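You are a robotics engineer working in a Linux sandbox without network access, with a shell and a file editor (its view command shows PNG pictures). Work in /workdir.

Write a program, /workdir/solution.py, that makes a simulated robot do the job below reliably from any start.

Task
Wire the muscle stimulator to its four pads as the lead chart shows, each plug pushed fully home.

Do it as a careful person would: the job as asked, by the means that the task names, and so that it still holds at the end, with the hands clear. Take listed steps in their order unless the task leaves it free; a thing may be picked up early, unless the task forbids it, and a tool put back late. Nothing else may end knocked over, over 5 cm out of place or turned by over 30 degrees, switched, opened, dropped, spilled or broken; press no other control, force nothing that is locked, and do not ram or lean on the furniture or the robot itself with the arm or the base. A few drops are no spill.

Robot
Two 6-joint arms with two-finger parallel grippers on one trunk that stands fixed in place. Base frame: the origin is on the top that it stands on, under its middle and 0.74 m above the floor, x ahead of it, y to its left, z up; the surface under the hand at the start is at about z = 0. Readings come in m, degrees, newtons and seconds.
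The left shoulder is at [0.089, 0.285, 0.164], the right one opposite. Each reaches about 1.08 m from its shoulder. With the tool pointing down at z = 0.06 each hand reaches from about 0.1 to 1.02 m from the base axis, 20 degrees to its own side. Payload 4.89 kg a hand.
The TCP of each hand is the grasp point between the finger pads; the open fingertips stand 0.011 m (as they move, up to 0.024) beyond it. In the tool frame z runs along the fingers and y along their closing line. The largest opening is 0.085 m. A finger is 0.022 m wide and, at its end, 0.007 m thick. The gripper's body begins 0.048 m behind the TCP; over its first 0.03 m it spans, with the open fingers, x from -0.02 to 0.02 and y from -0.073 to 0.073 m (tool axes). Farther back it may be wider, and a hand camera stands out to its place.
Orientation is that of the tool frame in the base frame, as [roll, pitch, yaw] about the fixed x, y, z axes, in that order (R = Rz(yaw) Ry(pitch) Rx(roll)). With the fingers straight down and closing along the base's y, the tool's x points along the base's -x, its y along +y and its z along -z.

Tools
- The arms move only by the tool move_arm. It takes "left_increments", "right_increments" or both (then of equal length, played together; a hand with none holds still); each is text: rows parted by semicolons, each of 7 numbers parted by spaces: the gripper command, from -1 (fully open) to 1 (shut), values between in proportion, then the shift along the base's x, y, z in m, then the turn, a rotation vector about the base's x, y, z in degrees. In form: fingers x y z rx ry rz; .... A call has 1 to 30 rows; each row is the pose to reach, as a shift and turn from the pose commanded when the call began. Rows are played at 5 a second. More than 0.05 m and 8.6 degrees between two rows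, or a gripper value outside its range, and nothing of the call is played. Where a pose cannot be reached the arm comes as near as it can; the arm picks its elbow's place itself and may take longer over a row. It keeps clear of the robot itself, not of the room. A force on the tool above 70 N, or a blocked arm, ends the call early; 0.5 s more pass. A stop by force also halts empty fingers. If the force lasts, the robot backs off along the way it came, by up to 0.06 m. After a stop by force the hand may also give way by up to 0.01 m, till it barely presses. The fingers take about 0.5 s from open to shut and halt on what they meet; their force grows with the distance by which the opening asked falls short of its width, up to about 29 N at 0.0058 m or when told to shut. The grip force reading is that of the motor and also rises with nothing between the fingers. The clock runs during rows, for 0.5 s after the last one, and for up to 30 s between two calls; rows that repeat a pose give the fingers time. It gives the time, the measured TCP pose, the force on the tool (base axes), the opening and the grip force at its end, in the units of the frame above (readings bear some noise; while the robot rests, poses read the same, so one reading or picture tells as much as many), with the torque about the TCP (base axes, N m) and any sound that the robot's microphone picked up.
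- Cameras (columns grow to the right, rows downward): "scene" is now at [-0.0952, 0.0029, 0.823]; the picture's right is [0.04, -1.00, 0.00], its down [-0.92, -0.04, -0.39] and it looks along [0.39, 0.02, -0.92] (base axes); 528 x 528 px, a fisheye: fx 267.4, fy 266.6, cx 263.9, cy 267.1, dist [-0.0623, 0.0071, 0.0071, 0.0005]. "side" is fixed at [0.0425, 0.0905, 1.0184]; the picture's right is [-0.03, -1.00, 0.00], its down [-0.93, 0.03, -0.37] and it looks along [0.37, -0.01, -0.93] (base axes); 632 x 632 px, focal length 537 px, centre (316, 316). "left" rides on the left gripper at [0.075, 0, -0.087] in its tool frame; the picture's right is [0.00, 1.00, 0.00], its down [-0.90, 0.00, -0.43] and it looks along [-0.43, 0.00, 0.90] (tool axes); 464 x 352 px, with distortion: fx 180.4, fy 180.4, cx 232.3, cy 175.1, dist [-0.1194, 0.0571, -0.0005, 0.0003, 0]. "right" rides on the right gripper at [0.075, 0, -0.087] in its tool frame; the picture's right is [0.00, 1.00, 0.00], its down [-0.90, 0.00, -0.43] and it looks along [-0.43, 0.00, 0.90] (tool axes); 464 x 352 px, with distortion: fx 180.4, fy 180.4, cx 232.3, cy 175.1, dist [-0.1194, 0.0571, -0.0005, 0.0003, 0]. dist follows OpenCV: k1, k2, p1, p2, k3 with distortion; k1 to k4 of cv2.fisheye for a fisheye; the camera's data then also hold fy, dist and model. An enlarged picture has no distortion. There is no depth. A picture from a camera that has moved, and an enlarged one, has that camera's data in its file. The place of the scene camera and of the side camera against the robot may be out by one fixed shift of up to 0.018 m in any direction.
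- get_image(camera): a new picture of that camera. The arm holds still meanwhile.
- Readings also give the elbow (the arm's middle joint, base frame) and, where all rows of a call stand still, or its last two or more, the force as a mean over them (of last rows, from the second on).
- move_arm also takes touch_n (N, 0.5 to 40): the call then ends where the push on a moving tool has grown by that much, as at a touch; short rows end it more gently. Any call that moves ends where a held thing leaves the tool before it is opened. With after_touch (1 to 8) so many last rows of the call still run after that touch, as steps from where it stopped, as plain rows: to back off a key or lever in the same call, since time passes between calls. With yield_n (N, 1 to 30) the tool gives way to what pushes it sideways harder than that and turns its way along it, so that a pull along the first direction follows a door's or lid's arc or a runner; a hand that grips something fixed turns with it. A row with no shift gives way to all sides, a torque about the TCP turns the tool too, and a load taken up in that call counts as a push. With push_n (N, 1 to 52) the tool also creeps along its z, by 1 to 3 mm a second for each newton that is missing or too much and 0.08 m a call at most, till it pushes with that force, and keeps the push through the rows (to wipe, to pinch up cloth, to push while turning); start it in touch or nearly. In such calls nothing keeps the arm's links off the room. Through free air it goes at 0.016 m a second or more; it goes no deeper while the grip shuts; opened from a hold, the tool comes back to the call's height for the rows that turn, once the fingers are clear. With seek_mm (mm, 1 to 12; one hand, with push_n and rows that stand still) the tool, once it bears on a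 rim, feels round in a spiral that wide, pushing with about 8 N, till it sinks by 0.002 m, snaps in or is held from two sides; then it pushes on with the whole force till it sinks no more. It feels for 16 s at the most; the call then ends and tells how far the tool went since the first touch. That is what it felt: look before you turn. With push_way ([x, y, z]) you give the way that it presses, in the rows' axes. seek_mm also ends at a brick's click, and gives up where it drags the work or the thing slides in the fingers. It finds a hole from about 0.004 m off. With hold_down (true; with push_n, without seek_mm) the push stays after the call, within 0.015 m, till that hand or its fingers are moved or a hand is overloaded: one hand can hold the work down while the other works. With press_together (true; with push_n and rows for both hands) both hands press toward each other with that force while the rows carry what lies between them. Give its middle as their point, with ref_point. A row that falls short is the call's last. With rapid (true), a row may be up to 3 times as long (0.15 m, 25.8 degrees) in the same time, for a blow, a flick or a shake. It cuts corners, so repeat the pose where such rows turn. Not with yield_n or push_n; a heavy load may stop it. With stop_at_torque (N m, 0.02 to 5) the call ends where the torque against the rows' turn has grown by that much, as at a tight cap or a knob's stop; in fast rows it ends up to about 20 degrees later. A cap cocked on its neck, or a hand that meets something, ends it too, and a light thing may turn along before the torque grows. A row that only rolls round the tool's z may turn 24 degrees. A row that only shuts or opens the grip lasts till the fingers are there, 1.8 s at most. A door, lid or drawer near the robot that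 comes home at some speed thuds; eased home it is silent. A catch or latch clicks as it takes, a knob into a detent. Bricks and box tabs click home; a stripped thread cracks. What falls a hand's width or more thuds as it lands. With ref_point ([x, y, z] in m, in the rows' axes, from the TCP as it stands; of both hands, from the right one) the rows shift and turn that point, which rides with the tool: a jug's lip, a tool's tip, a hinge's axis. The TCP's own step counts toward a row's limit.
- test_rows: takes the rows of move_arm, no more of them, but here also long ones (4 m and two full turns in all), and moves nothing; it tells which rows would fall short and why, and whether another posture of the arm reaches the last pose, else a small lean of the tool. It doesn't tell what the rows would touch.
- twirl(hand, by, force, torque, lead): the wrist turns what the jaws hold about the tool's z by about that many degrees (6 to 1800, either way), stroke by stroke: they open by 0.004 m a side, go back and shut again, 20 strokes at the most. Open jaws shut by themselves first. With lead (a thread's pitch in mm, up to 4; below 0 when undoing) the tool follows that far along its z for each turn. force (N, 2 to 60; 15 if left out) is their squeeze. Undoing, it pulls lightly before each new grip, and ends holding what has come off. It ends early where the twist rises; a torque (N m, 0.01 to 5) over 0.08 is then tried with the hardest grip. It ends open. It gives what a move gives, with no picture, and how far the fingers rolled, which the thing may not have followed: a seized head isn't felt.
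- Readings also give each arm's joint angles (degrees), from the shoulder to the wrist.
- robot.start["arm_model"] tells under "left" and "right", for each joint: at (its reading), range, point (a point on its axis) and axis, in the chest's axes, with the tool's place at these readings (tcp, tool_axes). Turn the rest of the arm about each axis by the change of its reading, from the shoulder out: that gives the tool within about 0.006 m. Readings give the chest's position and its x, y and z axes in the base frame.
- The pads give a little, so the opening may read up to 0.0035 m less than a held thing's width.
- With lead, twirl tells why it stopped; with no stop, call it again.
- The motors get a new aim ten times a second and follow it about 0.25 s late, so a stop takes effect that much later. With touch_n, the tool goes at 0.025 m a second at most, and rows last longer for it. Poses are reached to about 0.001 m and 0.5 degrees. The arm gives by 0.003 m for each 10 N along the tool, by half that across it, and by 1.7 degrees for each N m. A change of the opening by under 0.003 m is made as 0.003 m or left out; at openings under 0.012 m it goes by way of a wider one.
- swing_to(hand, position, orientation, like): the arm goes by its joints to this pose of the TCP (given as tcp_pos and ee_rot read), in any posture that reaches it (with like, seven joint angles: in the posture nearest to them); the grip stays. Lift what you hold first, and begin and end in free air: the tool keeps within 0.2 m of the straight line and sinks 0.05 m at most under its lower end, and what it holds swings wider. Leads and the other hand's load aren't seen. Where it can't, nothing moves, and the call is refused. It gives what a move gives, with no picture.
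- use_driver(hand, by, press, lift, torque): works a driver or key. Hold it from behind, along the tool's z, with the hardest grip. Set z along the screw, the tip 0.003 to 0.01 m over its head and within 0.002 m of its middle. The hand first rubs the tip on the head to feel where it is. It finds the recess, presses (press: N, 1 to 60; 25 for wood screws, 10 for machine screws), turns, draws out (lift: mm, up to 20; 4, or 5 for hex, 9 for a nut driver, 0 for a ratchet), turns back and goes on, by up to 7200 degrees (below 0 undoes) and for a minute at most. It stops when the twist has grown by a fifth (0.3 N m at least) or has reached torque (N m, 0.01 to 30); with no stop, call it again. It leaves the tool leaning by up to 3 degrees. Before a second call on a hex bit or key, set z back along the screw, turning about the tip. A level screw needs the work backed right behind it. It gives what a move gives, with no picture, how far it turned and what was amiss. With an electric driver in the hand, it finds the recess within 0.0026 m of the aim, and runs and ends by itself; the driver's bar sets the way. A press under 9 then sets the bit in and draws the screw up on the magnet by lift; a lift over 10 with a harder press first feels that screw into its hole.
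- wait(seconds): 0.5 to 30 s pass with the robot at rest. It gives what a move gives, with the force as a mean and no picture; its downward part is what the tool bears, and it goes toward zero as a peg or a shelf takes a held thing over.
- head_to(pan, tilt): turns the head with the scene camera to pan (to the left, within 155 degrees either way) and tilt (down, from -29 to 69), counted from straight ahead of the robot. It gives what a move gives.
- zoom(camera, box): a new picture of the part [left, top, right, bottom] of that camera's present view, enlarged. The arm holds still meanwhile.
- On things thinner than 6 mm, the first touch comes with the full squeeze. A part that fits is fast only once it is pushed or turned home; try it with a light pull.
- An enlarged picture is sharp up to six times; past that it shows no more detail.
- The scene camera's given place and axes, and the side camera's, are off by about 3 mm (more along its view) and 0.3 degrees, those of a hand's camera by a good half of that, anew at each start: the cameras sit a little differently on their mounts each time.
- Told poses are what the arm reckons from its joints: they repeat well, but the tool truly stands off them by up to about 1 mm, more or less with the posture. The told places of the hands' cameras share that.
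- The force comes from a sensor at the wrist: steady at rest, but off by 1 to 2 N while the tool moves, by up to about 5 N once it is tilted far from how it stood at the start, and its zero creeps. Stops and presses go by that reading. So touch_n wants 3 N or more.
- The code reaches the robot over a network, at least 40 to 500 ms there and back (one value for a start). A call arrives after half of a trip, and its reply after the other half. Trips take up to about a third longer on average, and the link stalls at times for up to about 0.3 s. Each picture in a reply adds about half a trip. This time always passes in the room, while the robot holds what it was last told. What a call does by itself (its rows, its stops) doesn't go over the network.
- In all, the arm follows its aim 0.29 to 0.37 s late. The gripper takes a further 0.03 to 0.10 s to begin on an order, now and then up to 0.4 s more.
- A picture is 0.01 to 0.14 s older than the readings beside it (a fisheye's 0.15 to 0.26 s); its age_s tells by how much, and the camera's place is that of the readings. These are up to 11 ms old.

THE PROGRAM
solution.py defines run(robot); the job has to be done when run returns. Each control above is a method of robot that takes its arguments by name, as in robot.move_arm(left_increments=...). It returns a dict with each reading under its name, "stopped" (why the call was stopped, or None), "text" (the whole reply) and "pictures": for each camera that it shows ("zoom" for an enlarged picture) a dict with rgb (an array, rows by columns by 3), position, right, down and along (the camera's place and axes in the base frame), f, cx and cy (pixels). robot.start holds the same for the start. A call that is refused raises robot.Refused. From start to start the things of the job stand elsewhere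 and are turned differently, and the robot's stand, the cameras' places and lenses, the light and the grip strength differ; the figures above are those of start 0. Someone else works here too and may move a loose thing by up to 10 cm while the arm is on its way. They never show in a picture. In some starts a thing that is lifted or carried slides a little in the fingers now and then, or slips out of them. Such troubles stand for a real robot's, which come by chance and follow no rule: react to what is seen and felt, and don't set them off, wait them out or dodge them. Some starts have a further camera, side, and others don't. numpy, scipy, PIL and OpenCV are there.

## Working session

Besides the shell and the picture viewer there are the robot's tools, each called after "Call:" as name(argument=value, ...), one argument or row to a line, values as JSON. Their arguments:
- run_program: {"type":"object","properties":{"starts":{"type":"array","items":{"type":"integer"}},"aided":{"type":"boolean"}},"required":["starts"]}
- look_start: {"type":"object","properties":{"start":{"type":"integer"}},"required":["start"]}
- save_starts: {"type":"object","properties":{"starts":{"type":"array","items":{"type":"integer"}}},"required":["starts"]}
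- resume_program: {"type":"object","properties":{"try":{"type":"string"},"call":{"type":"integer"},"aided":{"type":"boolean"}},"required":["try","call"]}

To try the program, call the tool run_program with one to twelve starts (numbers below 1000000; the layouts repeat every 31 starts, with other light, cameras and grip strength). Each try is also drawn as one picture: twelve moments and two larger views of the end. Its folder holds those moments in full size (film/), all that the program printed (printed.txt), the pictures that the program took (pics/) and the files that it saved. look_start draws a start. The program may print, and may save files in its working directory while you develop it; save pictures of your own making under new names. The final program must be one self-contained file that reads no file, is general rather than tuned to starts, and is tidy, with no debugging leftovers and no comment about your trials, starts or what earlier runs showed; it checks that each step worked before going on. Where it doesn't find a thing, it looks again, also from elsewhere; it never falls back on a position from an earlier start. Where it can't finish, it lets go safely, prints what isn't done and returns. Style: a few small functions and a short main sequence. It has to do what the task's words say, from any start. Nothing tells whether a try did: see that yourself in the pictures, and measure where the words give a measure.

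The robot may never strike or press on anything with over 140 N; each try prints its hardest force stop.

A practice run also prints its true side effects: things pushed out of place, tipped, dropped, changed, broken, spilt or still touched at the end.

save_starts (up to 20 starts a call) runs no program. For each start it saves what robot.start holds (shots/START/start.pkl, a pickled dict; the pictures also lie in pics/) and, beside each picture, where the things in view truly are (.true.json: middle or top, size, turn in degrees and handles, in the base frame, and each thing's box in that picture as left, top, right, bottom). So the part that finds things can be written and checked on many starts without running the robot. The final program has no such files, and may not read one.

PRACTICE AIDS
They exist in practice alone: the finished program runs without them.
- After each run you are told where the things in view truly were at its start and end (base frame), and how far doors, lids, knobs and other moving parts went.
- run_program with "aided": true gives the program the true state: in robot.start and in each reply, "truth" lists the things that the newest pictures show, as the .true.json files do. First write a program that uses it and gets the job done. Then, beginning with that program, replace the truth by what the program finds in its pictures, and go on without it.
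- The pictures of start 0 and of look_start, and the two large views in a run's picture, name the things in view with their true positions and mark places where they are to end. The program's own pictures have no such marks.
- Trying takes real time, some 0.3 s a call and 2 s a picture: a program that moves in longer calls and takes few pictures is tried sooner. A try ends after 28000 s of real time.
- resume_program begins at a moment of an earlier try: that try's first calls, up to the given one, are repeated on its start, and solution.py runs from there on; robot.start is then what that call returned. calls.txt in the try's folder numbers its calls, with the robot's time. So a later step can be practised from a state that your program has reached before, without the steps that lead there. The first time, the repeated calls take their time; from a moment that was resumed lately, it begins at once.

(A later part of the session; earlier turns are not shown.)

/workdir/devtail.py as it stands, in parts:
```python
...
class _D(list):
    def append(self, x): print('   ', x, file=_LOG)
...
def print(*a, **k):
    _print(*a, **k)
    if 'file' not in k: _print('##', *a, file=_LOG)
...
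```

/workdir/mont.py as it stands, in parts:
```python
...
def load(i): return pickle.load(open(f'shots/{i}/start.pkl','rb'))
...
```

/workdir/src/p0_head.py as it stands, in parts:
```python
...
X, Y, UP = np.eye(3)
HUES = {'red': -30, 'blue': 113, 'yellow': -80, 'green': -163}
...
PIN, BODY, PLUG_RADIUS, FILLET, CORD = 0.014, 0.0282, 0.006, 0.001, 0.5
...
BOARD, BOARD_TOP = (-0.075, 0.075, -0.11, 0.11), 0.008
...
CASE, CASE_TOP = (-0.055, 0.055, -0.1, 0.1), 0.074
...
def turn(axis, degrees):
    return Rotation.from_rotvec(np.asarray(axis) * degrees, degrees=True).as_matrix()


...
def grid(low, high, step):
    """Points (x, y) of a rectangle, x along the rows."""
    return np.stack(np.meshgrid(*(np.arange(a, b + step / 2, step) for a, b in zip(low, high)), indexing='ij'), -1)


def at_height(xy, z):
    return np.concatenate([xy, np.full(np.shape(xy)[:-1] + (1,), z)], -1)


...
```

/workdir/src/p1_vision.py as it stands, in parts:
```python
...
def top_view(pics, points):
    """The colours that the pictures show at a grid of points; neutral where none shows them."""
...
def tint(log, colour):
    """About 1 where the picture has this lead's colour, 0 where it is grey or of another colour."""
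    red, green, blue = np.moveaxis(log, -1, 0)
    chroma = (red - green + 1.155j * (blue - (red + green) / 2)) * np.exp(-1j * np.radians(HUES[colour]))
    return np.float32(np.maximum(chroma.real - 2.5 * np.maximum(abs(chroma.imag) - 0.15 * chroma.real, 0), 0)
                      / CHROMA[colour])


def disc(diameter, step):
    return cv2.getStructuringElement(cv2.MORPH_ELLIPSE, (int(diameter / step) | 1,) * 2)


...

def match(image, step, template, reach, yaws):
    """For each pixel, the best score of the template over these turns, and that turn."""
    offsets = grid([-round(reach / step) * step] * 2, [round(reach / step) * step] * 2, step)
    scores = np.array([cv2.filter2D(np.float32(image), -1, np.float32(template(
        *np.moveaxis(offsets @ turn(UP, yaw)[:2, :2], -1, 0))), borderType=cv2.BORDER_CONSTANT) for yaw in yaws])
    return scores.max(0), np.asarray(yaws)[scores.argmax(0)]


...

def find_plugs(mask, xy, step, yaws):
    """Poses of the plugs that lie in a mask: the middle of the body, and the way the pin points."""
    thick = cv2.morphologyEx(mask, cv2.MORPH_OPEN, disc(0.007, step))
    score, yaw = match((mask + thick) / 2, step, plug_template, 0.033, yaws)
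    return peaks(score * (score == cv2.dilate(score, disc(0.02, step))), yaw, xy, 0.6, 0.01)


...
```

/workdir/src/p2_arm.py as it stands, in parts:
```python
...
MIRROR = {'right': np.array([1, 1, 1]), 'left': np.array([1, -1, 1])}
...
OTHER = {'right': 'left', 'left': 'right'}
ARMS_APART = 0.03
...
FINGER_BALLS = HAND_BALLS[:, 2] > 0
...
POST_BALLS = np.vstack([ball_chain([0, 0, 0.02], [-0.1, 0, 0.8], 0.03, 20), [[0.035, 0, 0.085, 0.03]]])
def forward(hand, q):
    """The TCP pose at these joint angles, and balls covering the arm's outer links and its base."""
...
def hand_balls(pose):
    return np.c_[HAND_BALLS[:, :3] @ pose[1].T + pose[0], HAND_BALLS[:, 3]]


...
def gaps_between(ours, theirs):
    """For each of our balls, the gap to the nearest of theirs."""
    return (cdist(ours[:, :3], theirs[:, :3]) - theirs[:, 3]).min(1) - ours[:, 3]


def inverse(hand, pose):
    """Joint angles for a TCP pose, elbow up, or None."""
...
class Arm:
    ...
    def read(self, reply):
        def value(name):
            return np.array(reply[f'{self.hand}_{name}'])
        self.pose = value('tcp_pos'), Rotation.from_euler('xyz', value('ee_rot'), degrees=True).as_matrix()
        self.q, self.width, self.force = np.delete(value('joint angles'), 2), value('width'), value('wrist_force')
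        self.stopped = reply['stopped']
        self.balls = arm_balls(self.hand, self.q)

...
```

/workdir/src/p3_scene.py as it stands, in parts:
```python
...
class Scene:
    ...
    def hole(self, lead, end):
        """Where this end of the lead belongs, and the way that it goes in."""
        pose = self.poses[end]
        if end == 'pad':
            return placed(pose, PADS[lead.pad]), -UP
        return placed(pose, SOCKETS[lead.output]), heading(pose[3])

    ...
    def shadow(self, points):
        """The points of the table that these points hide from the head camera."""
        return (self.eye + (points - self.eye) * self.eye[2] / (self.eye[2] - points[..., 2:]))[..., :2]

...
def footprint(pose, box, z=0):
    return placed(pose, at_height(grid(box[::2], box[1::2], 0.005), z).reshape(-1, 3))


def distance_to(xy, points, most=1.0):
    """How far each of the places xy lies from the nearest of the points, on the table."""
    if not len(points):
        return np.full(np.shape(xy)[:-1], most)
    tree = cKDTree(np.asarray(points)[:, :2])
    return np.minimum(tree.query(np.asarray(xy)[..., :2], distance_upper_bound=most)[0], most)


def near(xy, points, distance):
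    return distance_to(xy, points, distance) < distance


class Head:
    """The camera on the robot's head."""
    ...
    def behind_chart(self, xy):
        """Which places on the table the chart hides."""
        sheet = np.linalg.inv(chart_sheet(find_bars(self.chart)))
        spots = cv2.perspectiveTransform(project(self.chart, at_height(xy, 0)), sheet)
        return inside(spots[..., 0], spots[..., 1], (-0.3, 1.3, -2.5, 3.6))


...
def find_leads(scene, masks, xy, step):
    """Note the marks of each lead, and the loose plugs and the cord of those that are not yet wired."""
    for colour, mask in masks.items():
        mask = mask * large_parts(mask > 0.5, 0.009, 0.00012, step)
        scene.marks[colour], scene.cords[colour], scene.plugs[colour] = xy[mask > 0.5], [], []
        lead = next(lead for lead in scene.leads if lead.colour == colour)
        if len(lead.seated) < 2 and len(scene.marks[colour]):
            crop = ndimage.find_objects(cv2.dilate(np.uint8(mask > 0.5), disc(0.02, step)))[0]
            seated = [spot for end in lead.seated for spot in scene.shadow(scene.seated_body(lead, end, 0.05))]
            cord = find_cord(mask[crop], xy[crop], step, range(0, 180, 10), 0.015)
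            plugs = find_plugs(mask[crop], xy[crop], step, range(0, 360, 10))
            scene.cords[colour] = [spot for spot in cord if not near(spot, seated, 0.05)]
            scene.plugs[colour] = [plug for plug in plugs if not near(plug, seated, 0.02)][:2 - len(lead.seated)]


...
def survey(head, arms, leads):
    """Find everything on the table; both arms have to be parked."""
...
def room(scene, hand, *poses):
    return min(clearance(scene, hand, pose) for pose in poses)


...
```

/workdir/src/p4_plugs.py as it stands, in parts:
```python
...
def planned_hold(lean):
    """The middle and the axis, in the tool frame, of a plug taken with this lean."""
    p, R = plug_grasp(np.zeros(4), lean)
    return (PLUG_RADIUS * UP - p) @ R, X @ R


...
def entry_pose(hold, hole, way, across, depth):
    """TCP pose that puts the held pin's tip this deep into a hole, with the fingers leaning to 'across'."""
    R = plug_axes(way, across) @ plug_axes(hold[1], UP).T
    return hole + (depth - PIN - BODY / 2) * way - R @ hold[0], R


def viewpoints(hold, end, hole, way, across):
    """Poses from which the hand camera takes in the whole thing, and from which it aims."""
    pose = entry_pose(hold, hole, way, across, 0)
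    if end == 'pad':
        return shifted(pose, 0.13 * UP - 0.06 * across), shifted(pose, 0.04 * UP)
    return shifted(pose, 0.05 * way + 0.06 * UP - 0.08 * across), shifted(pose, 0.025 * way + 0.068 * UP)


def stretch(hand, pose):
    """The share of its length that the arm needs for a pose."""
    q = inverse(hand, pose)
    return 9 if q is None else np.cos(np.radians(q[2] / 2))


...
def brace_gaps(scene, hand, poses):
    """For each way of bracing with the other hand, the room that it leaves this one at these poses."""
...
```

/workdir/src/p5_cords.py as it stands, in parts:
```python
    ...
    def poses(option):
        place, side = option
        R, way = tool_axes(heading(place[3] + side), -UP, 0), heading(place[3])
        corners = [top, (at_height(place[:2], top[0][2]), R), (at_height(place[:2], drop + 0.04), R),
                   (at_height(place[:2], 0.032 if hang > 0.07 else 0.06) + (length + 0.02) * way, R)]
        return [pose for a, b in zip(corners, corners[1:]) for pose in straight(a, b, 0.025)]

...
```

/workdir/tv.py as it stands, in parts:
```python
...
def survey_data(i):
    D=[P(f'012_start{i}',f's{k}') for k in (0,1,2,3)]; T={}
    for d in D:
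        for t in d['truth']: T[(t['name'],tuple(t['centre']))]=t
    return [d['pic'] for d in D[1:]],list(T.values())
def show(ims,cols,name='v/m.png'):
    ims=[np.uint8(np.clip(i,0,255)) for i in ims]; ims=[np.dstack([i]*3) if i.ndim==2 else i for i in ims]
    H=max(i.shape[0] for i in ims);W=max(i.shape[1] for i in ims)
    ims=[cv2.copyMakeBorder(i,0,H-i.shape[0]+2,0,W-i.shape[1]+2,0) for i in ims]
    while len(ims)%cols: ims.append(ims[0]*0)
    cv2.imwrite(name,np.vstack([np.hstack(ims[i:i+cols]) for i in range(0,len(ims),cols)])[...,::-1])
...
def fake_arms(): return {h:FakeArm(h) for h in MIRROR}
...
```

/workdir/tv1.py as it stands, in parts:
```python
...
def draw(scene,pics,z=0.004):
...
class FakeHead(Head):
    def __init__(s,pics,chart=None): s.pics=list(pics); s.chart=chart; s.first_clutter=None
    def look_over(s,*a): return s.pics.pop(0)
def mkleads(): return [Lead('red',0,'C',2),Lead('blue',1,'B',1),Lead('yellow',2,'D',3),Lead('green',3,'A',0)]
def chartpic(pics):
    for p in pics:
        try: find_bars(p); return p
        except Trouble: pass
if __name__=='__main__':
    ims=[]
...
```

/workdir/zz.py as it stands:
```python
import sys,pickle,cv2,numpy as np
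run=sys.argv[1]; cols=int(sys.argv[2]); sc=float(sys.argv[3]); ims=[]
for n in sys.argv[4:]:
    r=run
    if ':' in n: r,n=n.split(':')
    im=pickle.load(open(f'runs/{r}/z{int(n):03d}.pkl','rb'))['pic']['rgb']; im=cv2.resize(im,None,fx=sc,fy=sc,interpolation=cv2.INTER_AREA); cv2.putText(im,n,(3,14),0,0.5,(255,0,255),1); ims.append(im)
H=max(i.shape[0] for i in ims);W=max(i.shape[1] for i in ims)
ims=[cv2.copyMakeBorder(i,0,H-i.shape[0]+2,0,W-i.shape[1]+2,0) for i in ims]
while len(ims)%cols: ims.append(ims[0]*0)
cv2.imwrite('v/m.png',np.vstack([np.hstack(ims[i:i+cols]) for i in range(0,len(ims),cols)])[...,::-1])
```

View /workdir/v/m.png

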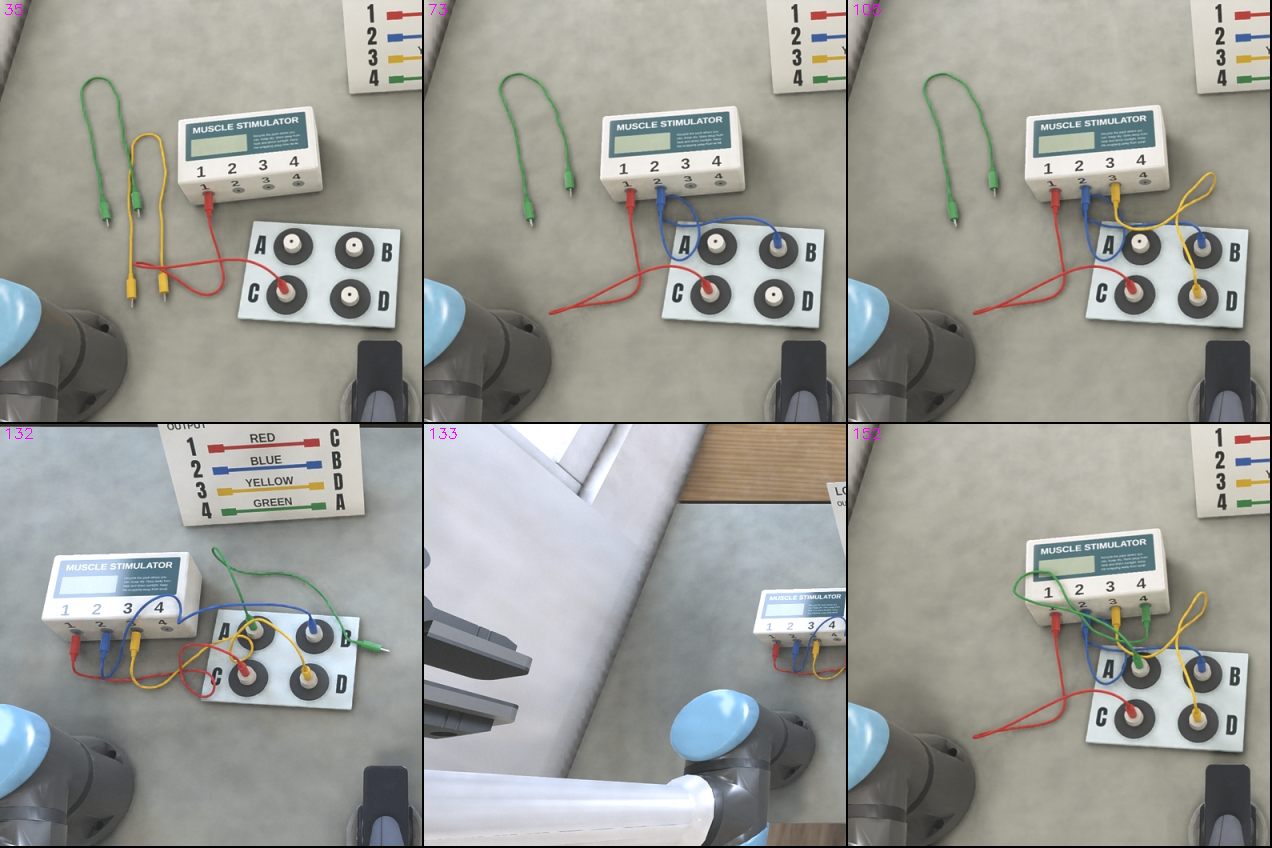

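```bash
cd /workdir && cat > held.py <<'E'
import sys,pickle,glob,re,numpy as np
from scipy.spatial.transform import Rotation
np.set_printoptions(precision=1,suppress=True)
for run in sys.argv[1:]:
  log=open(f'runs/{run}/log.txt').read().split('\n')
  for f in sorted(glob.glob(f'runs/{run}/z*.pkl')):
    z=pickle.load(open(f,'rb')); h=z['cam']
    if h=='scene' or not z['truth'] or not re.search('check_hold|pick_plug|push_home',z['who']) or 'sight' in z['who'] or 'again' in z['who']: continue
    p=np.array(z['read'][h+'_tcp_pos']);R=Rotation.from_euler('xyz',z['read'][h+'_ee_rot'],degrees=True).as_matrix()
    pl=[t for t in z['truth'] if t['name'].endswith('plug')]
    if not pl: continue
    t=min(pl,key=lambda t:np.linalg.norm(np.array(t['centre'])-p))
    k=[i for i,l in enumerate(log) if f[-8:-4] in l][0]
    fit=re.findall(r'-?\d+\.\d*',log[k+1].split('array')[-1]) if 'plug' in log[k+1] else ''
    ya,ti=np.radians(t['yaw']+90),np.radians(t['tilt']); a=np.array([np.cos(ya)*np.sin(ti),np.sin(ya)*np.sin(ti),np.cos(ti)])@R
    if a@[0.7,0,0.7]<0: a=-a
    est=''
    if "'hold'" in log[k+2]: v=list(map(float,re.findall(r'-?\d+\.\d*',log[k+2]))); est=f'est {np.degrees(np.arctan2(v[5],v[3])):.1f}'
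    print(f[-8:-4],h[0],z['who'][5:].replace('<plug_in','')[:14].ljust(14),t['name'][:3],'tilt',t['tilt'],t['yaw'],f'lean {np.degrees(np.arctan2(a[2],a[0])):.0f} side {np.degrees(np.arcsin(a[1])):.0f}',((np.array(t['centre'])-p)@R*1e3),est)
E
python held.py 021_start0
```

```text
z010 r pick_plug      red tilt 90 -102.0 lean 48 side 2 [-3.3  1.4 24.1] est 50.0
z011 r check_hold<pic red tilt 91 -101.0 lean 47 side 1 [-3.3 -0.4 23.8] 
z014 r check_hold     red tilt 5 6.0 lean 45 side -1 [-2.8  0.2 24. ] 
z015 r push_home      red tilt 4 8.0 lean 45 side -0 [-3.7  0.2 21.7] 
z028 r pick_plug      red tilt 90 -14.0 lean 7 side 1 [ 9.8  3.8 20.3] est 6.3
z029 r check_hold<pic red tilt 90 -13.0 lean 7 side -0 [10.1 -0.2 20.7] 
z032 r check_hold     red tilt 89 98.0 lean 7 side -0 [10.4 -0.4 20.9] 
z033 r push_home      red tilt 90 98.0 lean 6 side 0 [ 9.7 -0.5 20.9] 
z040 r pick_plug      blu tilt 90 -46.0 lean 48 side -1 [-3.6  1.5 23. ] est 48.9
z041 r check_hold<pic blu tilt 90 -46.0 lean 48 side -1 [-3.  -0.3 24. ] 
z044 r check_hold     blu tilt 4 -10.0 lean 45 side 1 [-2.8 -0.6 24.1] 
z045 r push_home      blu tilt 1 -9.0 lean 47 side 0 [-3.8 -0.7 24.4] 
z052 r pick_plug      blu tilt 90 165.0 lean 16 side 1 [ 8.   1.5 23.2] est 14.6
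z053 r check_hold<pic blu tilt 90 166.0 lean 16 side 0 [ 7.4 -0.2 23.9] 
z056 r check_hold     blu tilt 88 -84.0 lean 12 side 2 [ 8.4  0.2 23.8] 
z057 r push_home      blu tilt 88 -83.0 lean 12 side 1 [ 6.2  0.  23.2] 
z078 r pick_plug      yel tilt 90 -89.0 lean 48 side -1 [-2.4  1.2 24.6] est 50.1
z079 r check_hold<pic yel tilt 90 -89.0 lean 48 side -1 [-2.6  0.4 24.6] 
z082 r check_hold     yel tilt 2 -9.0 lean 48 side 0 [-2.1  0.3 24.7] 
z083 r push_home      yel tilt 3 -9.0 lean 46 side 1 [-3.9 -0.5 23.7] 
z098 l pick_plug      yel tilt 90 158.0 lean 7 side 2 [10.   1.6 20.5] est 6.5
z099 l check_hold<pic yel tilt 89 160.0 lean 6 side 0 [10.5  0.  21.5] 
z102 l check_hold     yel tilt 90 -85.0 lean 7 side 1 [10.8 -0.5 20.9] 
z103 l push_home      yel tilt 90 -85.0 lean 5 side 0 [ 9.5  0.2 20.3] 
z122 r pick_plug      gre tilt 90 -104.0 lean 48 side 1 [-2.8  1.  24.5] est 49.3
z123 r check_hold<pic gre tilt 90 -103.0 lean 48 side 0 [-2.8  0.  24.4] 
z126 r check_hold     gre tilt 1 -3.0 lean 48 side 0 [-3.  -0.6 25.1] 
z127 r push_home      gre tilt 1 -4.0 lean 47 side 0 [-2.5  0.1 24.4] 
z134 r pick_plug      gre tilt 90 -50.0 lean 7 side 0 [10.7  1.8 20.3] est 6.4
z135 r check_hold<pic gre tilt 90 -50.0 lean 7 side 0 [10.3 -0.3 21.3] 
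z138 r check_hold     gre tilt 90 96.0 lean 6 side 1 [11.  -0.5 20.6] 
z145 r pick_plug      gre tilt 90 -24.0 lean 7 side -0 [ 9.8  2.6 20.8] est 6.4
z146 r check_hold<pic gre tilt 90 -24.0 lean 7 side -0 [ 9.6 -0.3 20.9] 
z149 r check_hold     gre tilt 91 96.0 lean 5 side 0 [10.1  0.8 19.7] 
z150 r push_home      gre tilt 90 97.0 lean 5 side -0 [10.  -0.2 20.2] 
```

```bash
cd /workdir && cat > fz.py <<'E'
from tv1 import *
def parts(scene,hand,pose):
    q=inverse(hand,pose)
    if q is None: return 'IK'
    (_, links, base), tool = forward(hand, q), hand_balls(pose); balls = np.vstack([tool, links])
    g={'wall':scene.wall - 0.005 - (balls[:, 1] + balls[:, 3]).max(),'tab':np.subtract(*np.vstack([tool[~FINGER_BALLS], links])[:, 2:].T).min() + 0.01,
       'ownbase':gaps_between(balls[:len(tool) + 6], base).min() - 0.036,'ownarm':gaps_between(tool, links[8:]).min() - 0.03,'post':gaps_between(balls, POST_BALLS).min(),
       'other':gaps_between(np.vstack([balls, base]), scene.arms[OTHER[hand]].balls).min() - ARMS_APART,'str':(0.985-stretch(hand,pose))/3}
    for k,(tree, top) in enumerate(scene.obstacles): g[f'ob{k}']=(np.hypot(tree.query(balls[:, :2])[0], np.maximum(balls[:, 2] - top, 0)) - balls[:, 3]).min()
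    k=min(g,key=g.get); return f'{k}:{g[k]*1e3:.0f}'
if __name__=='__main__':
  for i,ks in ((5,(0,1)),(6,(1,2))):
    pics,T=survey_data(i); sc=survey(FakeHead(pics,chartpic(pics)),fake_arms(),mkleads())
    for k in ks:
        l=sc.leads[k]; h,w=sc.hole(l,'output'); print('start',i,l.colour,(h*1e3).round())
        for hand in MIRROR:
          for lean in (7,-5,-12,-20):
            hold=planned_hold(lean); best=[]
            for a in range(-55,56,5):
                ac=turn(w,a)@-UP; ps=[entry_pose(hold,h,w,ac,d) for d in (-0.012,PIN)]; vs=viewpoints(hold,'output',h,w,ac)
                best.append((min(room(sc,hand,*ps),min((0.985-stretch(hand,p))/3 for p in ps)),a,ps,vs))
            g,a,ps,vs=max(best,key=lambda b:b[0])
            print('  ',hand[0],lean,a,[parts(sc,hand,p) for p in (*ps,*vs)],'brace',round(brace_gaps(sc,hand,ps).max()*1e3))
E
python fz.py
```

```text
start 5 red [254. 463.  36.]
   r 7 40 ['other:10', 'ob1:10', 'ob0:66', 'ob1:16'] brace -17
   r -5 5 ['post:6', 'ob1:4', 'IK', 'str:2'] brace -27
   r -12 5 ['str:9', 'ob1:2', 'IK', 'str:-1'] brace -30
   r -20 5 ['str:5', 'ob1:1', 'IK', 'IK'] brace -27
   l 7 -55 ['ownbase:-34', 'ownbase:-21', 'ownbase:24', 'ownbase:-37'] brace 51
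   l -5 -55 ['ownbase:-7', 'ob1:7', 'wall:39', 'ownbase:-14'] brace 27
   l -12 -55 ['ownbase:7', 'ob1:5', 'wall:40', 'ownbase:-2'] brace 19
   l -20 -45 ['ob1:10', 'ob1:7', 'ownbase:63', 'ownbase:13'] brace 13
start 5 blue [256. 419.  36.]
   r 7 45 ['ob1:27', 'ob1:10', 'ob0:53', 'ob1:15'] brace -13
   r -5 0 ['post:13', 'ob1:5', 'str:-2', 'str:10'] brace -28
   r -12 0 ['str:16', 'ob1:3', 'IK', 'str:6'] brace -26
   r -20 0 ['str:13', 'ob1:3', 'IK', 'str:2'] brace -16
   l 7 -55 ['ownbase:-67', 'ownbase:-56', 'ownbase:-11', 'ownbase:-72'] brace 50
   l -5 50 ['ob1:8', 'ob1:-4', 'ob0:23', 'ob1:13'] brace 19
   l -12 35 ['ownbase:13', 'ob1:-9', 'ob0:39', 'ob1:18'] brace -16
   l -20 0 ['ownbase:3', 'ob1:3', 'ownbase:66', 'ob1:30'] brace 21
start 6 blue [248. 517.  36.]
   r 7 50 ['other:-13', 'post:8', 'post:50', 'ob1:14'] brace -43
   r -5 20 ['post:3', 'ob1:2', 'str:13', 'str:10'] brace -23
   r -12 20 ['str:15', 'ob1:-0', 'str:10', 'str:8'] brace -25
   r -20 15 ['str:4', 'ob1:-0', 'IK', 'IK'] brace -17
   l 7 -55 ['ob1:19', 'ob1:10', 'ob1:49', 'ownbase:13'] brace -6
   l -5 -25 ['ownbase:5', 'ob1:0', 'ownbase:79', 'ob1:19'] brace -1
   l -12 -5 ['ownbase:4', 'ob1:2', 'ownbase:85', 'ob1:26'] brace -9
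   l -20 0 ['ownbase:13', 'ob1:3', 'ob0:73', 'ob1:30'] brace 5
start 6 yellow [246. 473.  36.]
   r 7 40 ['other:-7', 'ob1:9', 'post:62', 'ob1:16'] brace -47
   r -5 10 ['post:4', 'ob1:3', 'str:5', 'str:10'] brace -39
   r -12 5 ['str:6', 'ob1:2', 'IK', 'str:-2'] brace -17
   r -20 5 ['str:4', 'ob1:1', 'IK', 'IK'] brace -23
   l 7 -55 ['ownbase:-11', 'ownbase:-1', 'ownbase:40', 'ownbase:-24'] brace -11
   l -5 -50 ['ownbase:4', 'ob1:-4', 'ob1:56', 'ownbase:-1'] brace -2
   l -12 -35 ['ownbase:-4', 'ob1:-9', 'ownbase:62', 'ownbase:15'] brace -18
   l -20 0 ['ownbase:-0', 'ob1:3', 'ob0:61', 'ob1:30'] brace -11
```

```bash
cd /workdir && python zz.py 021_start0 3 0.8 72 110 116 84 128 139; grep -n "landing" -A16 runs/021_start0/log.txt | grep "move_lead<take\|let_go" | cut -c1-120
```

```text
313-198 t373 travel<move_lead<take_step l [0.4517 0.2939 0.1868] [-180, 0, 65] F [0.3, -0.4, 0.6] w 0.016 0.0 
314-199 t374 travel<move_lead<take_step l [0.4345 0.3712 0.1133] [180, 0, 60] F [0.6, -0.3, 0.1] w 0.016 0.0 
316-201 t376 come_down<move_lead<take_step l [0.429  0.3626 0.0441] [-180, 0, 66] F [0.9, 1.0, 0.7] w 0.016 0.1 
317-202 t379 come_down<move_lead<take_step l [0.4294 0.3628 0.0247] [-180, 0, 66] F [-0.2, 1.2, 2.1] w 0.016 0.1 stopped
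319-204 t383 move_lead<take_step<run l [0.4286 0.3624 0.0747] [-180, 0, 66] F [-0.4, -0.5, 0.8] w 0.0023 29.2 
320-205 t388 move_lead<take_step<run l [0.4351 0.3713 0.4626] [-180, 0, 60] F [0.4, -0.1, 0.2] w 0.0019 29.0 
321-206 t393 move_lead<take_step<run l [ 0.192  -0.0531  0.4635] [180, 0, 83] F [0.1, 0.5, 0.3] w 0.0019 28.2 
322-207 t398 move_lead<take_step<run l [ 0.2463 -0.18    0.1697] [-180, 0, 90] F [-0.6, -0.2, 1.6] w 0.0015 28.9 
323-208 t401 move_lead<take_step<run l [ 0.3901 -0.1799  0.032 ] [-180, 0, 90] F [0.1, 0.6, 1.1] w 0.0015 28.4 
324-209 t402 grip<let_go<move_lead l [ 0.3899 -0.1799  0.0321] [-180, 0, 90] F [0.3, 0.7, 0.9] w 0.0163 0.1 
325-210 t404 let_go<move_lead<take_step l [ 0.3897 -0.1799  0.1322] [-180, 0, 90] F [0.0, 0.9, 0.2] w 0.0163 0.2 
490-305 t581 travel<move_lead<take_step l [0.543  0.2281 0.2889] [-180, 0, 79] F [-0.4, -0.2, 0.9] w 0.0156 0.1 
491-306 t584 travel<move_lead<take_step l [0.5562 0.4812 0.1136] [-180, 0, 70] F [0.2, 0.2, 0.9] w 0.0156 0.0 
493-308 t586 come_down<move_lead<take_step l [0.5496 0.4732 0.0449] [180, 0, 73] F [-0.1, -0.2, 1.0] w 0.0156 0.2 
494-309 t588 come_down<move_lead<take_step l [0.5495 0.4743 0.0244] [180, 0, 73] F [0.1, -0.6, 1.2] w 0.0156 0.1 stopped
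496-311 t593 move_lead<take_step<run l [0.5493 0.4738 0.0745] [180, 0, 73] F [-0.1, -0.1, -0.2] w 0.0027 28.7 
497-312 t598 move_lead<take_step<run l [0.5563 0.4806 0.4638] [-180, 0, 70] F [-0.4, 0.5, 0.3] w 0.0027 29.1 
498-313 t599 move_lead<take_step<run l [0.5559 0.4807 0.4835] [-180, 0, 70] F [-0.1, 0.1, -0.4] w 0.0027 28.4 
499-314 t604 move_lead<take_step<run l [0.283  0.08   0.4831] [180, 0, 74] F [0.1, 0.0, 0.7] w 0.0023 29.9 
500-315 t609 move_lead<take_step<run l [ 0.2264 -0.1175  0.2447] [-180, 0, 75] F [-0.1, 0.0, 0.6] w 0.0019 29.1 
501-316 t612 move_lead<take_step<run l [ 0.4403 -0.1753  0.0324] [-180, 0, 75] F [-0.3, -0.3, 0.6] w 0.0019 28.4 
502-317 t614 grip<let_go<move_lead l [ 0.44   -0.1753  0.0324] [-180, 0, 75] F [0.0, -0.2, 0.8] w 0.016 0.0 
503-318 t616 let_go<move_lead<take_step l [ 0.4395 -0.1749  0.1324] [-180, 0, 75] F [0.3, 0.9, -0.4] w 0.016 0.1 
524-326 t633 travel<move_lead<take_step r [ 0.411  -0.0732  0.1923] [-180, 0, 174] F [0.7, 0.1, 1.3] w 0.0163 0.0 
525-327 t635 travel<move_lead<take_step r [ 0.4332 -0.1346  0.1133] [180, 0, 160] F [0.9, 0.1, 1.2] w 0.0163 0.1 
527-329 t637 come_down<move_lead<take_step r [ 0.428  -0.1385  0.0445] [-180, 0, 157] F [0.9, 0.0, 0.9] w 0.0163 0.2 
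528-330 t639 come_down<move_lead<take_step r [ 0.4288 -0.1382  0.0243] [180, 0, 157] F [0.7, 0.2, 1.5] w 0.0163 0.1 stop
530-332 t644 move_lead<take_step<run r [ 0.4287 -0.1381  0.0744] [180, 0, 157] F [0.3, 0.0, 0.2] w 0.0027 28.7 
531-333 t649 move_lead<take_step<run r [ 0.4329 -0.1345  0.4561] [180, 0, 160] F [0.4, 0.0, 0.2] w 0.0027 28.7 
532-334 t650 move_lead<take_step<run r [ 0.434  -0.1337  0.4944] [-180, 0, 160] F [0.3, 0.2, 0.9] w 0.0027 29.3 
533-335 t655 move_lead<take_step<run r [ 0.12   -0.0997  0.3211] [-180, 0, 75] F [0.4, 0.2, 1.1] w 0.0023 28.6 
534-336 t659 move_lead<take_step<run r [ 0.4106 -0.1779  0.0315] [-180, 0, 75] F [0.3, 0.2, 1.0] w 0.0023 28.5 
535-337 t661 grip<let_go<move_lead r [ 0.4113 -0.1779  0.0318] [-180, 0, 75] F [0.5, 0.2, 1.2] w 0.0163 0.1 
536-338 t662 let_go<move_lead<take_step r [ 0.4108 -0.178   0.1325] [180, 0, 75] F [0.6, 0.0, 0.8] w 0.0163 0.0 
```

View /workdir/v/m.png

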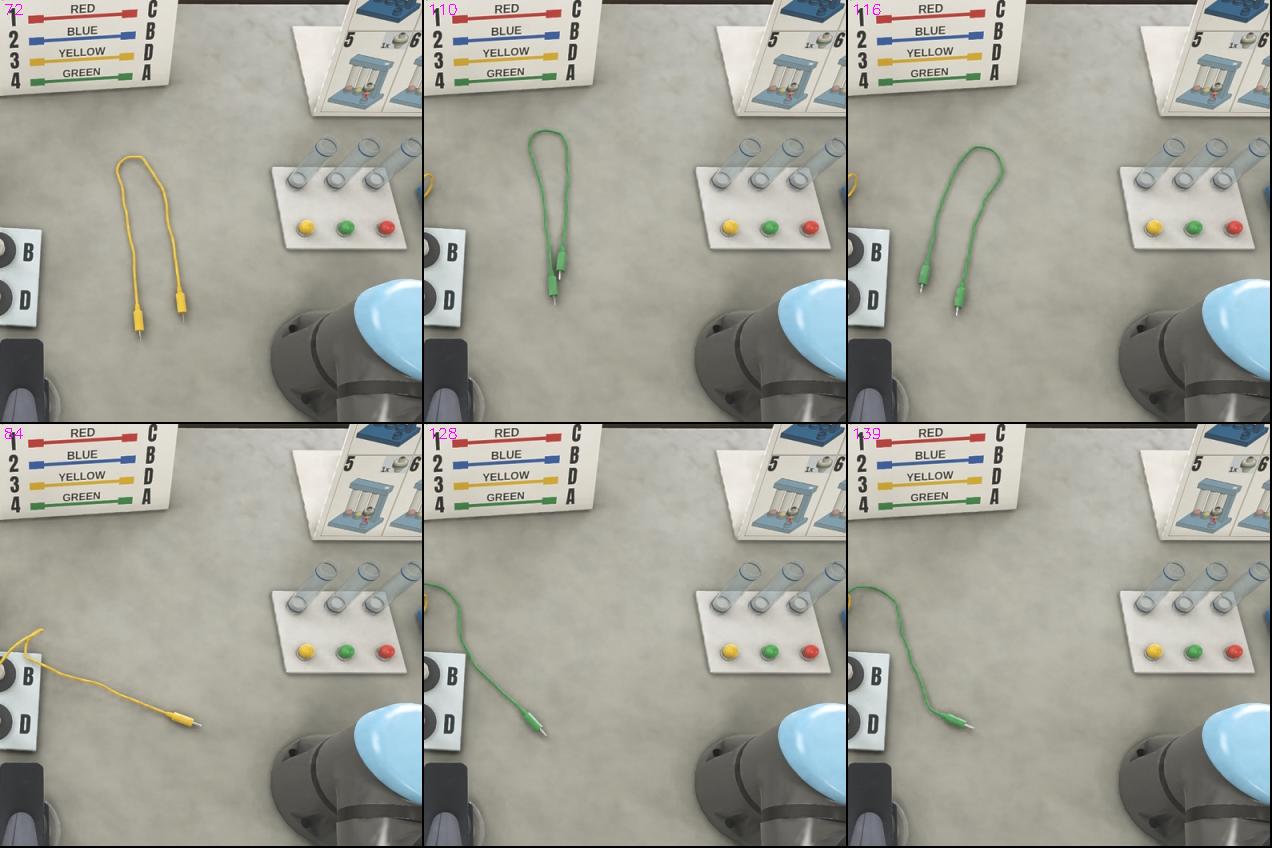

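```bash
cd /workdir && python - <<'E'
from tv1 import *
ims=[]
for i in range(11):
    pics,T=survey_data(i); ch=chartpic(pics)
    sc=survey(FakeHead(pics,ch),fake_arms(),mkleads()); case=sc.poses['output']
    cov={'case':sc.shadow(np.vstack([footprint(case, CASE, z) for z in np.linspace(0, CASE_TOP, 5)])),'foot':footprint(case,CASE),'board':footprint(sc.poses['pad'],BOARD),'clutter':sc.clutter}
    print(i,[(c[0],k,round(distance_to(sc.marks[c],p).min()*1e3)) for c in HUES for k,p in cov.items() if distance_to(sc.marks[c],p).min()<0.025])
    if i in (7,2,8,10,1,4): ims.append(draw(sc,pics)[:,60:660])
show(ims,2)
E
```

```text
0 [('y', 'case', 16)]
1 [('r', 'clutter', 12), ('g', 'case', 1)]
2 [('r', 'board', 3), ('b', 'board', 0), ('b', 'clutter', 16), ('g', 'case', 3), ('g', 'foot', 6)]
3 []
4 [('r', 'clutter', 13), ('y', 'case', 24), ('g', 'case', 0), ('g', 'foot', 2)]
5 [('b', 'clutter', 23), ('g', 'case', 0)]
6 [('b', 'clutter', 11), ('g', 'case', 1), ('g', 'foot', 6)]Traceback (most recent call last):
  File "<stdin>", line 5, in <module>
  File "<string>", line 784, in survey
  File "<string>", line 699, in behind_chart
  File "<string>", line 239, in find_bars
  File "<string>", line 100, in log_colours
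TypeError: 'NoneType' object is not subscriptable
```

```bash
cd /workdir && sed -i 's/        s.pics=list(pics)/        s.pics=list(pics)/' tv1.py && python - <<'E'
import re
s=open('tv1.py').read()
s=s.replace("    def look_over(s,*a): return s.pics.pop(0)","    def look_over(s,*a): return s.pics.pop(0)\n    def behind_chart(s,xy): return np.zeros(xy.shape[:-1],bool) if s.chart is None else Head.behind_chart(s,xy)")
open('tv1.py','w').write(s)
E
python - <<'E'
from tv1 import *
ims=[]
for i in (1,2,4,6,7,8,9,10):
    pics,T=survey_data(i); ch=chartpic(pics)
    sc=survey(FakeHead(pics,ch),fake_arms(),mkleads()); case=sc.poses['output']
    cov={'case':sc.shadow(np.vstack([footprint(case, CASE, z) for z in np.linspace(0, CASE_TOP, 5)])),'foot':footprint(case,CASE),'board':footprint(sc.poses['pad'],BOARD),'clutter':sc.clutter}
    print(i,ch is None,[(c[0],k,round(distance_to(sc.marks[c],p).min()*1e3)) for c in HUES for k,p in cov.items() if distance_to(sc.marks[c],p).min()<0.025])
    if i in (7,2,8,10,6,4): ims.append(draw(sc,pics)[:,30:660])
show(ims,2)
E
```

```text
1 False [('r', 'clutter', 12), ('g', 'case', 1)]
2 False [('r', 'board', 3), ('b', 'board', 0), ('b', 'clutter', 16), ('g', 'case', 3), ('g', 'foot', 6)]
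4 False [('r', 'clutter', 13), ('y', 'case', 24), ('g', 'case', 0), ('g', 'foot', 2)]
6 False [('b', 'clutter', 11), ('g', 'case', 1), ('g', 'foot', 6)]
7 True [('r', 'clutter', 11), ('b', 'clutter', 2), ('y', 'clutter', 3), ('g', 'case', 1), ('g', 'clutter', 3)]
8 False [('r', 'board', 2), ('b', 'board', 0), ('b', 'clutter', 12), ('y', 'case', 0), ('g', 'clutter', 12)]
9 False [('r', 'board', 5), ('b', 'clutter', 6), ('g', 'case', 1), ('g', 'foot', 6)]
10 False [('y', 'case', 18), ('g', 'case', 1), ('g', 'foot', 4)]
```

View /workdir/v/m.png

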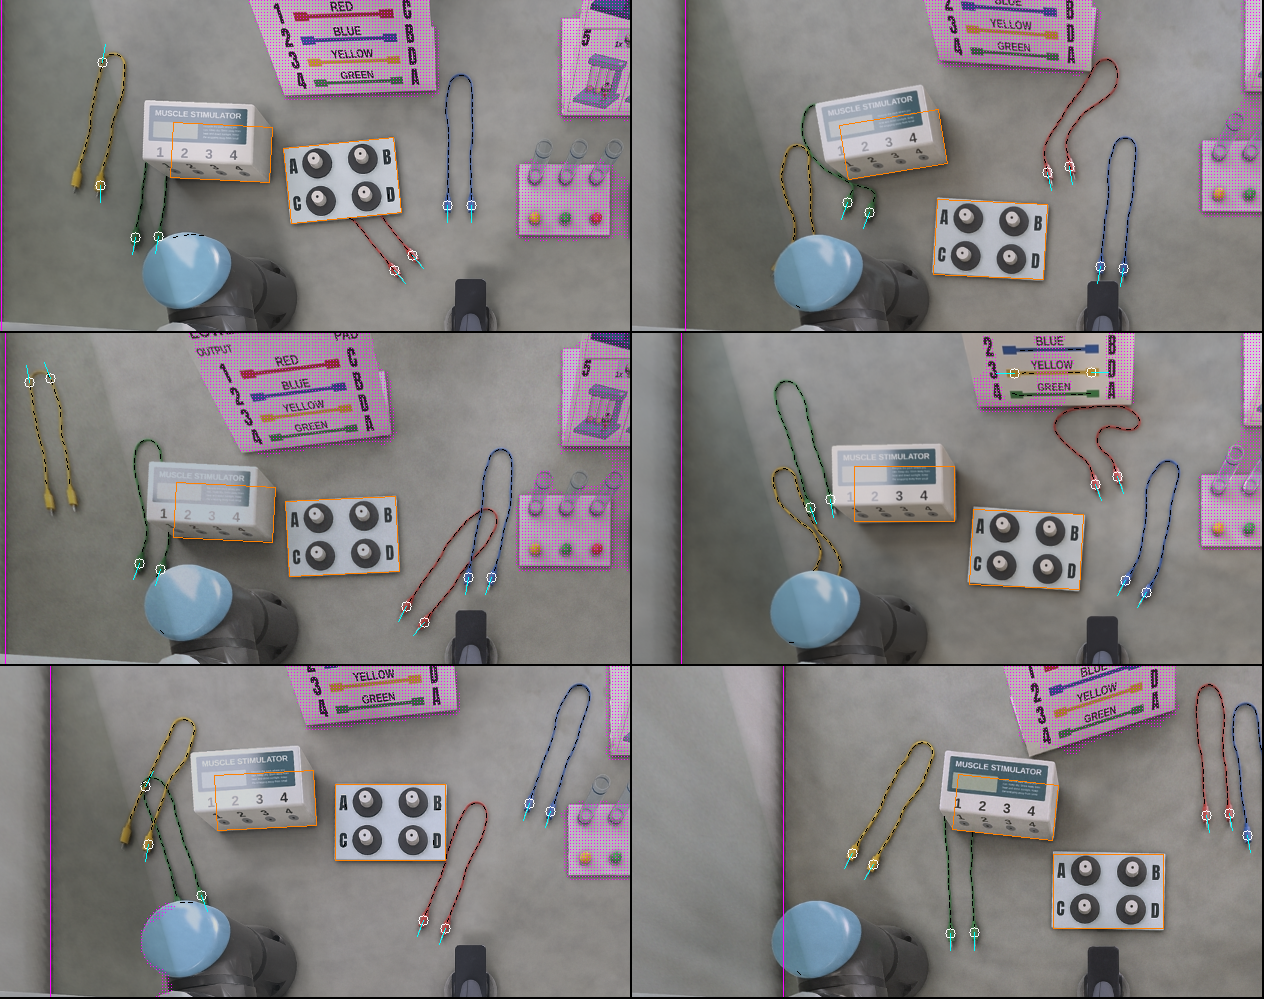

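```bash
cd /workdir && python - <<'E'
s=open('src/p1_vision.py').read()
s=s.replace('''def match(image, step, template, reach, yaws):
    """For each pixel, the best score of the template over these turns, and that turn."""
    offsets = grid([-round(reach / step) * step] * 2, [round(reach / step) * step] * 2, step)
    scores = np.array([cv2.filter2D(np.float32(image), -1, np.float32(template(
        *np.moveaxis(offsets @ turn(UP, yaw)[:2, :2], -1, 0))), borderType=cv2.BORDER_CONSTANT) for yaw in yaws])
    return scores.max(0), np.asarray(yaws)[scores.argmax(0)]
''','''def match(image, step, template, reach, yaws, slant=(0, 0)):
    """For each pixel, the best score of the template over these turns, and that turn.

    A round thing looks wider from the side; slant is how far the line of sight runs for each metre that it falls.
    """
    offsets, scores = grid([-round(reach / step) * step] * 2, [round(reach / step) * step] * 2, step), []
    for yaw in yaws:
        along, across = turn(UP, yaw)[:2, :2].T
        kernel = template(offsets @ along, offsets @ across / np.hypot(1, across @ slant))
        scores.append(cv2.filter2D(np.float32(image), -1, np.float32(kernel), borderType=cv2.BORDER_CONSTANT))
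    return np.max(scores, 0), np.asarray(yaws)[np.argmax(scores, 0)]
''')
s=s.replace('''def find_plugs(mask, xy, step, yaws):
    """Poses of the plugs that lie in a mask: the middle of the body, and the way the pin points."""
    thick = cv2.morphologyEx(mask, cv2.MORPH_OPEN, disc(0.007, step))
    score, yaw = match((mask + thick) / 2, step, plug_template, 0.033, yaws)
''','''def find_plugs(mask, xy, step, yaws, slant=(0, 0)):
    """Poses of the plugs that lie in a mask: the middle of the body, and the way the pin points."""
    thick = cv2.morphologyEx(mask, cv2.MORPH_OPEN, disc(0.007 * np.hypot(1, np.hypot(*slant)), step))
    score, yaw = match((mask + thick) / 2, step, plug_template, 0.033, yaws, slant)
''')
open('src/p1_vision.py','w').write(s)
s=open('src/p3_scene.py').read()
s=s.replace('''            plugs = find_plugs(mask[crop], xy[crop], step, range(0, 360, 10))
''','''            slant = (scene.marks[colour].mean(0) - scene.eye[:2]) / scene.eye[2]
            plugs = find_plugs(mask[crop], xy[crop], step, range(0, 360, 10), slant)
''')
open('src/p3_scene.py','w').write(s)
E
cat > pl.py <<'E'
from tv1 import *
import tv
scores=[]
_p=tv.peaks
def pk(score,yaw,xy,least,apart):
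    if least==0.6:
        f=_p(score,yaw,xy,0.35,apart); scores.append([(p,float(score[np.unravel_index(np.linalg.norm(xy-p[:2],axis=-1).argmin(),score.shape)])) for p in f])
    return _p(score,yaw,xy,least,apart)
tv.peaks=pk
for i in range(11):
    pics,T=survey_data(i); scores.clear()
    sc=survey(FakeHead(pics,chartpic(pics)),fake_arms(),mkleads()); o=f'{i:2d} '
    for c,S in zip(HUES,scores):
        tr=[t for t in T if t['name']==c+' plug']
        def ok(p): return any(np.linalg.norm(p[:2]-t['centre'][:2])<0.018 for t in tr)
        o+=(c[0]+' '+' '.join(f"{s:.2f}{'' if ok(p) else '!'}" for p,s in S[:4])).ljust(26)
    bm=sc.marks['blue']; o+=str(near(bm,footprint(sc.poses['pad'],BOARD),0.006).sum())
    print(o)
E
python pl.py
```

```text
 0 r 0.91 0.90               b 0.90 0.85               y 0.92 0.91 0.44! 0.41!   g 0.89 0.88               0
 1 r 0.75 0.73               b 0.90 0.89               y 0.39! 0.37!             g 0.90 0.90               0
 2 r 0.79 0.79               b 0.90 0.89 0.57! 0.53!   y 0.89 0.87 0.44! 0.36!   g 0.91 0.65!              166
 3 r 0.93 0.92               b 0.90 0.89               y 0.87 0.86 0.36!         g 0.88 0.88               0
 4 r 0.67 0.65 0.48! 0.38!   b 0.89 0.89 0.47! 0.46!   y                         g 0.90 0.89               0
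 5 r 0.91 0.90               b 0.88 0.87               y 0.89 0.86 0.37! 0.36!   g 0.86                    0
 6 r 0.94 0.92               b 0.91 0.88 0.55! 0.50!   y 0.81 0.78 0.52! 0.42!   g 0.87 0.71               0
 7 r 0.82 0.80 0.58! 0.57!   b 0.93 0.92 0.91! 0.91!   y 0.93! 0.93! 0.55! 0.55! g 0.85 0.63! 0.59! 0.48   0
 8 r 0.94 0.94               b 0.91 0.90               y 0.89 0.82 0.45!         g 0.77 0.36!              313
 9 r 0.85 0.82               b 0.83 0.83               y 0.84 0.84               g 0.92 0.91               0
10 r 0.81 0.81               b 0.87 0.87 0.48! 0.39!   y 0.93 0.93 0.42! 0.41!   g 0.92 0.91               0
```

```bash
cd /workdir && python - <<'E'
from tv1 import *
for i in (2,8):
    pics,T=survey_data(i)
    sc=survey(FakeHead(pics,chartpic(pics)),fake_arms(),mkleads())
    for c in HUES:
        m=sc.marks[c]; on=near(m,footprint(sc.poses['pad'],BOARD),0.006) if c=='blue' else np.zeros(len(m),bool)
        for sel,n in ((on,'board'),(~on,'rest')):
            if sel.any():
                v=top_view(pics,at_height(m[sel][None],0.004))[0]; print(i,c,n,'min ch',np.percentile(v.min(-1),[5,50,95])*100,'tint',np.percentile(tint(v,c),[5,50,95])*100, ((m[sel]-sc.poses['pad'][:2])*1e3).min(0),((m[sel]-sc.poses['pad'][:2])*1e3).max(0))
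E
```

```text
2 red rest min ch [-87.7 -69.  -38.7] tint [ 55.4  96.9 132.9] [-193.5 -153. ] [-72.  -16.5]
2 blue board min ch [-133.2 -103.8  -73.9] tint [16.4 24.3 32.4] [ -42.  -103.5] [ 61.5 -81. ]
2 blue rest min ch [-82.  -51.5   5.3] tint [24.1 62.8 98.6] [-154.5 -262.5] [213.  388.5]
2 yellow rest min ch [-111.2  -74.1  -44.6] tint [ 37.3  64.3 116.7] [-24.  433.5] [255. 543.]
2 green rest min ch [-121.3  -98.6  -67.9] tint [ 50.1  81.8 108. ] [-129.  351.] [ 36.  421.5]
8 red rest min ch [-76.9 -61.6 -35.8] tint [ 52.3  86.8 110.7] [-226.5 -193.5] [ 42. -57.]
8 blue board min ch [-136.9 -104.   -66.3] tint [17.2 24.7 36.3] [ -49.5 -100.5] [ 54. 102.]
8 blue rest min ch [-90.5 -49.  -19.8] tint [36.3 64.8 92.7] [-162.  -400.5] [277.5 423. ]
8 yellow rest min ch [-119.5  -79.3  -34. ] tint [ 47.   76.7 108.6] [-60.  388.5] [210.  541.5]
8 green rest min ch [-92.8 -73.  -52.9] tint [ 49.9  82.9 103.7] [-159.   367.5] [ 91.5 495. ]
```

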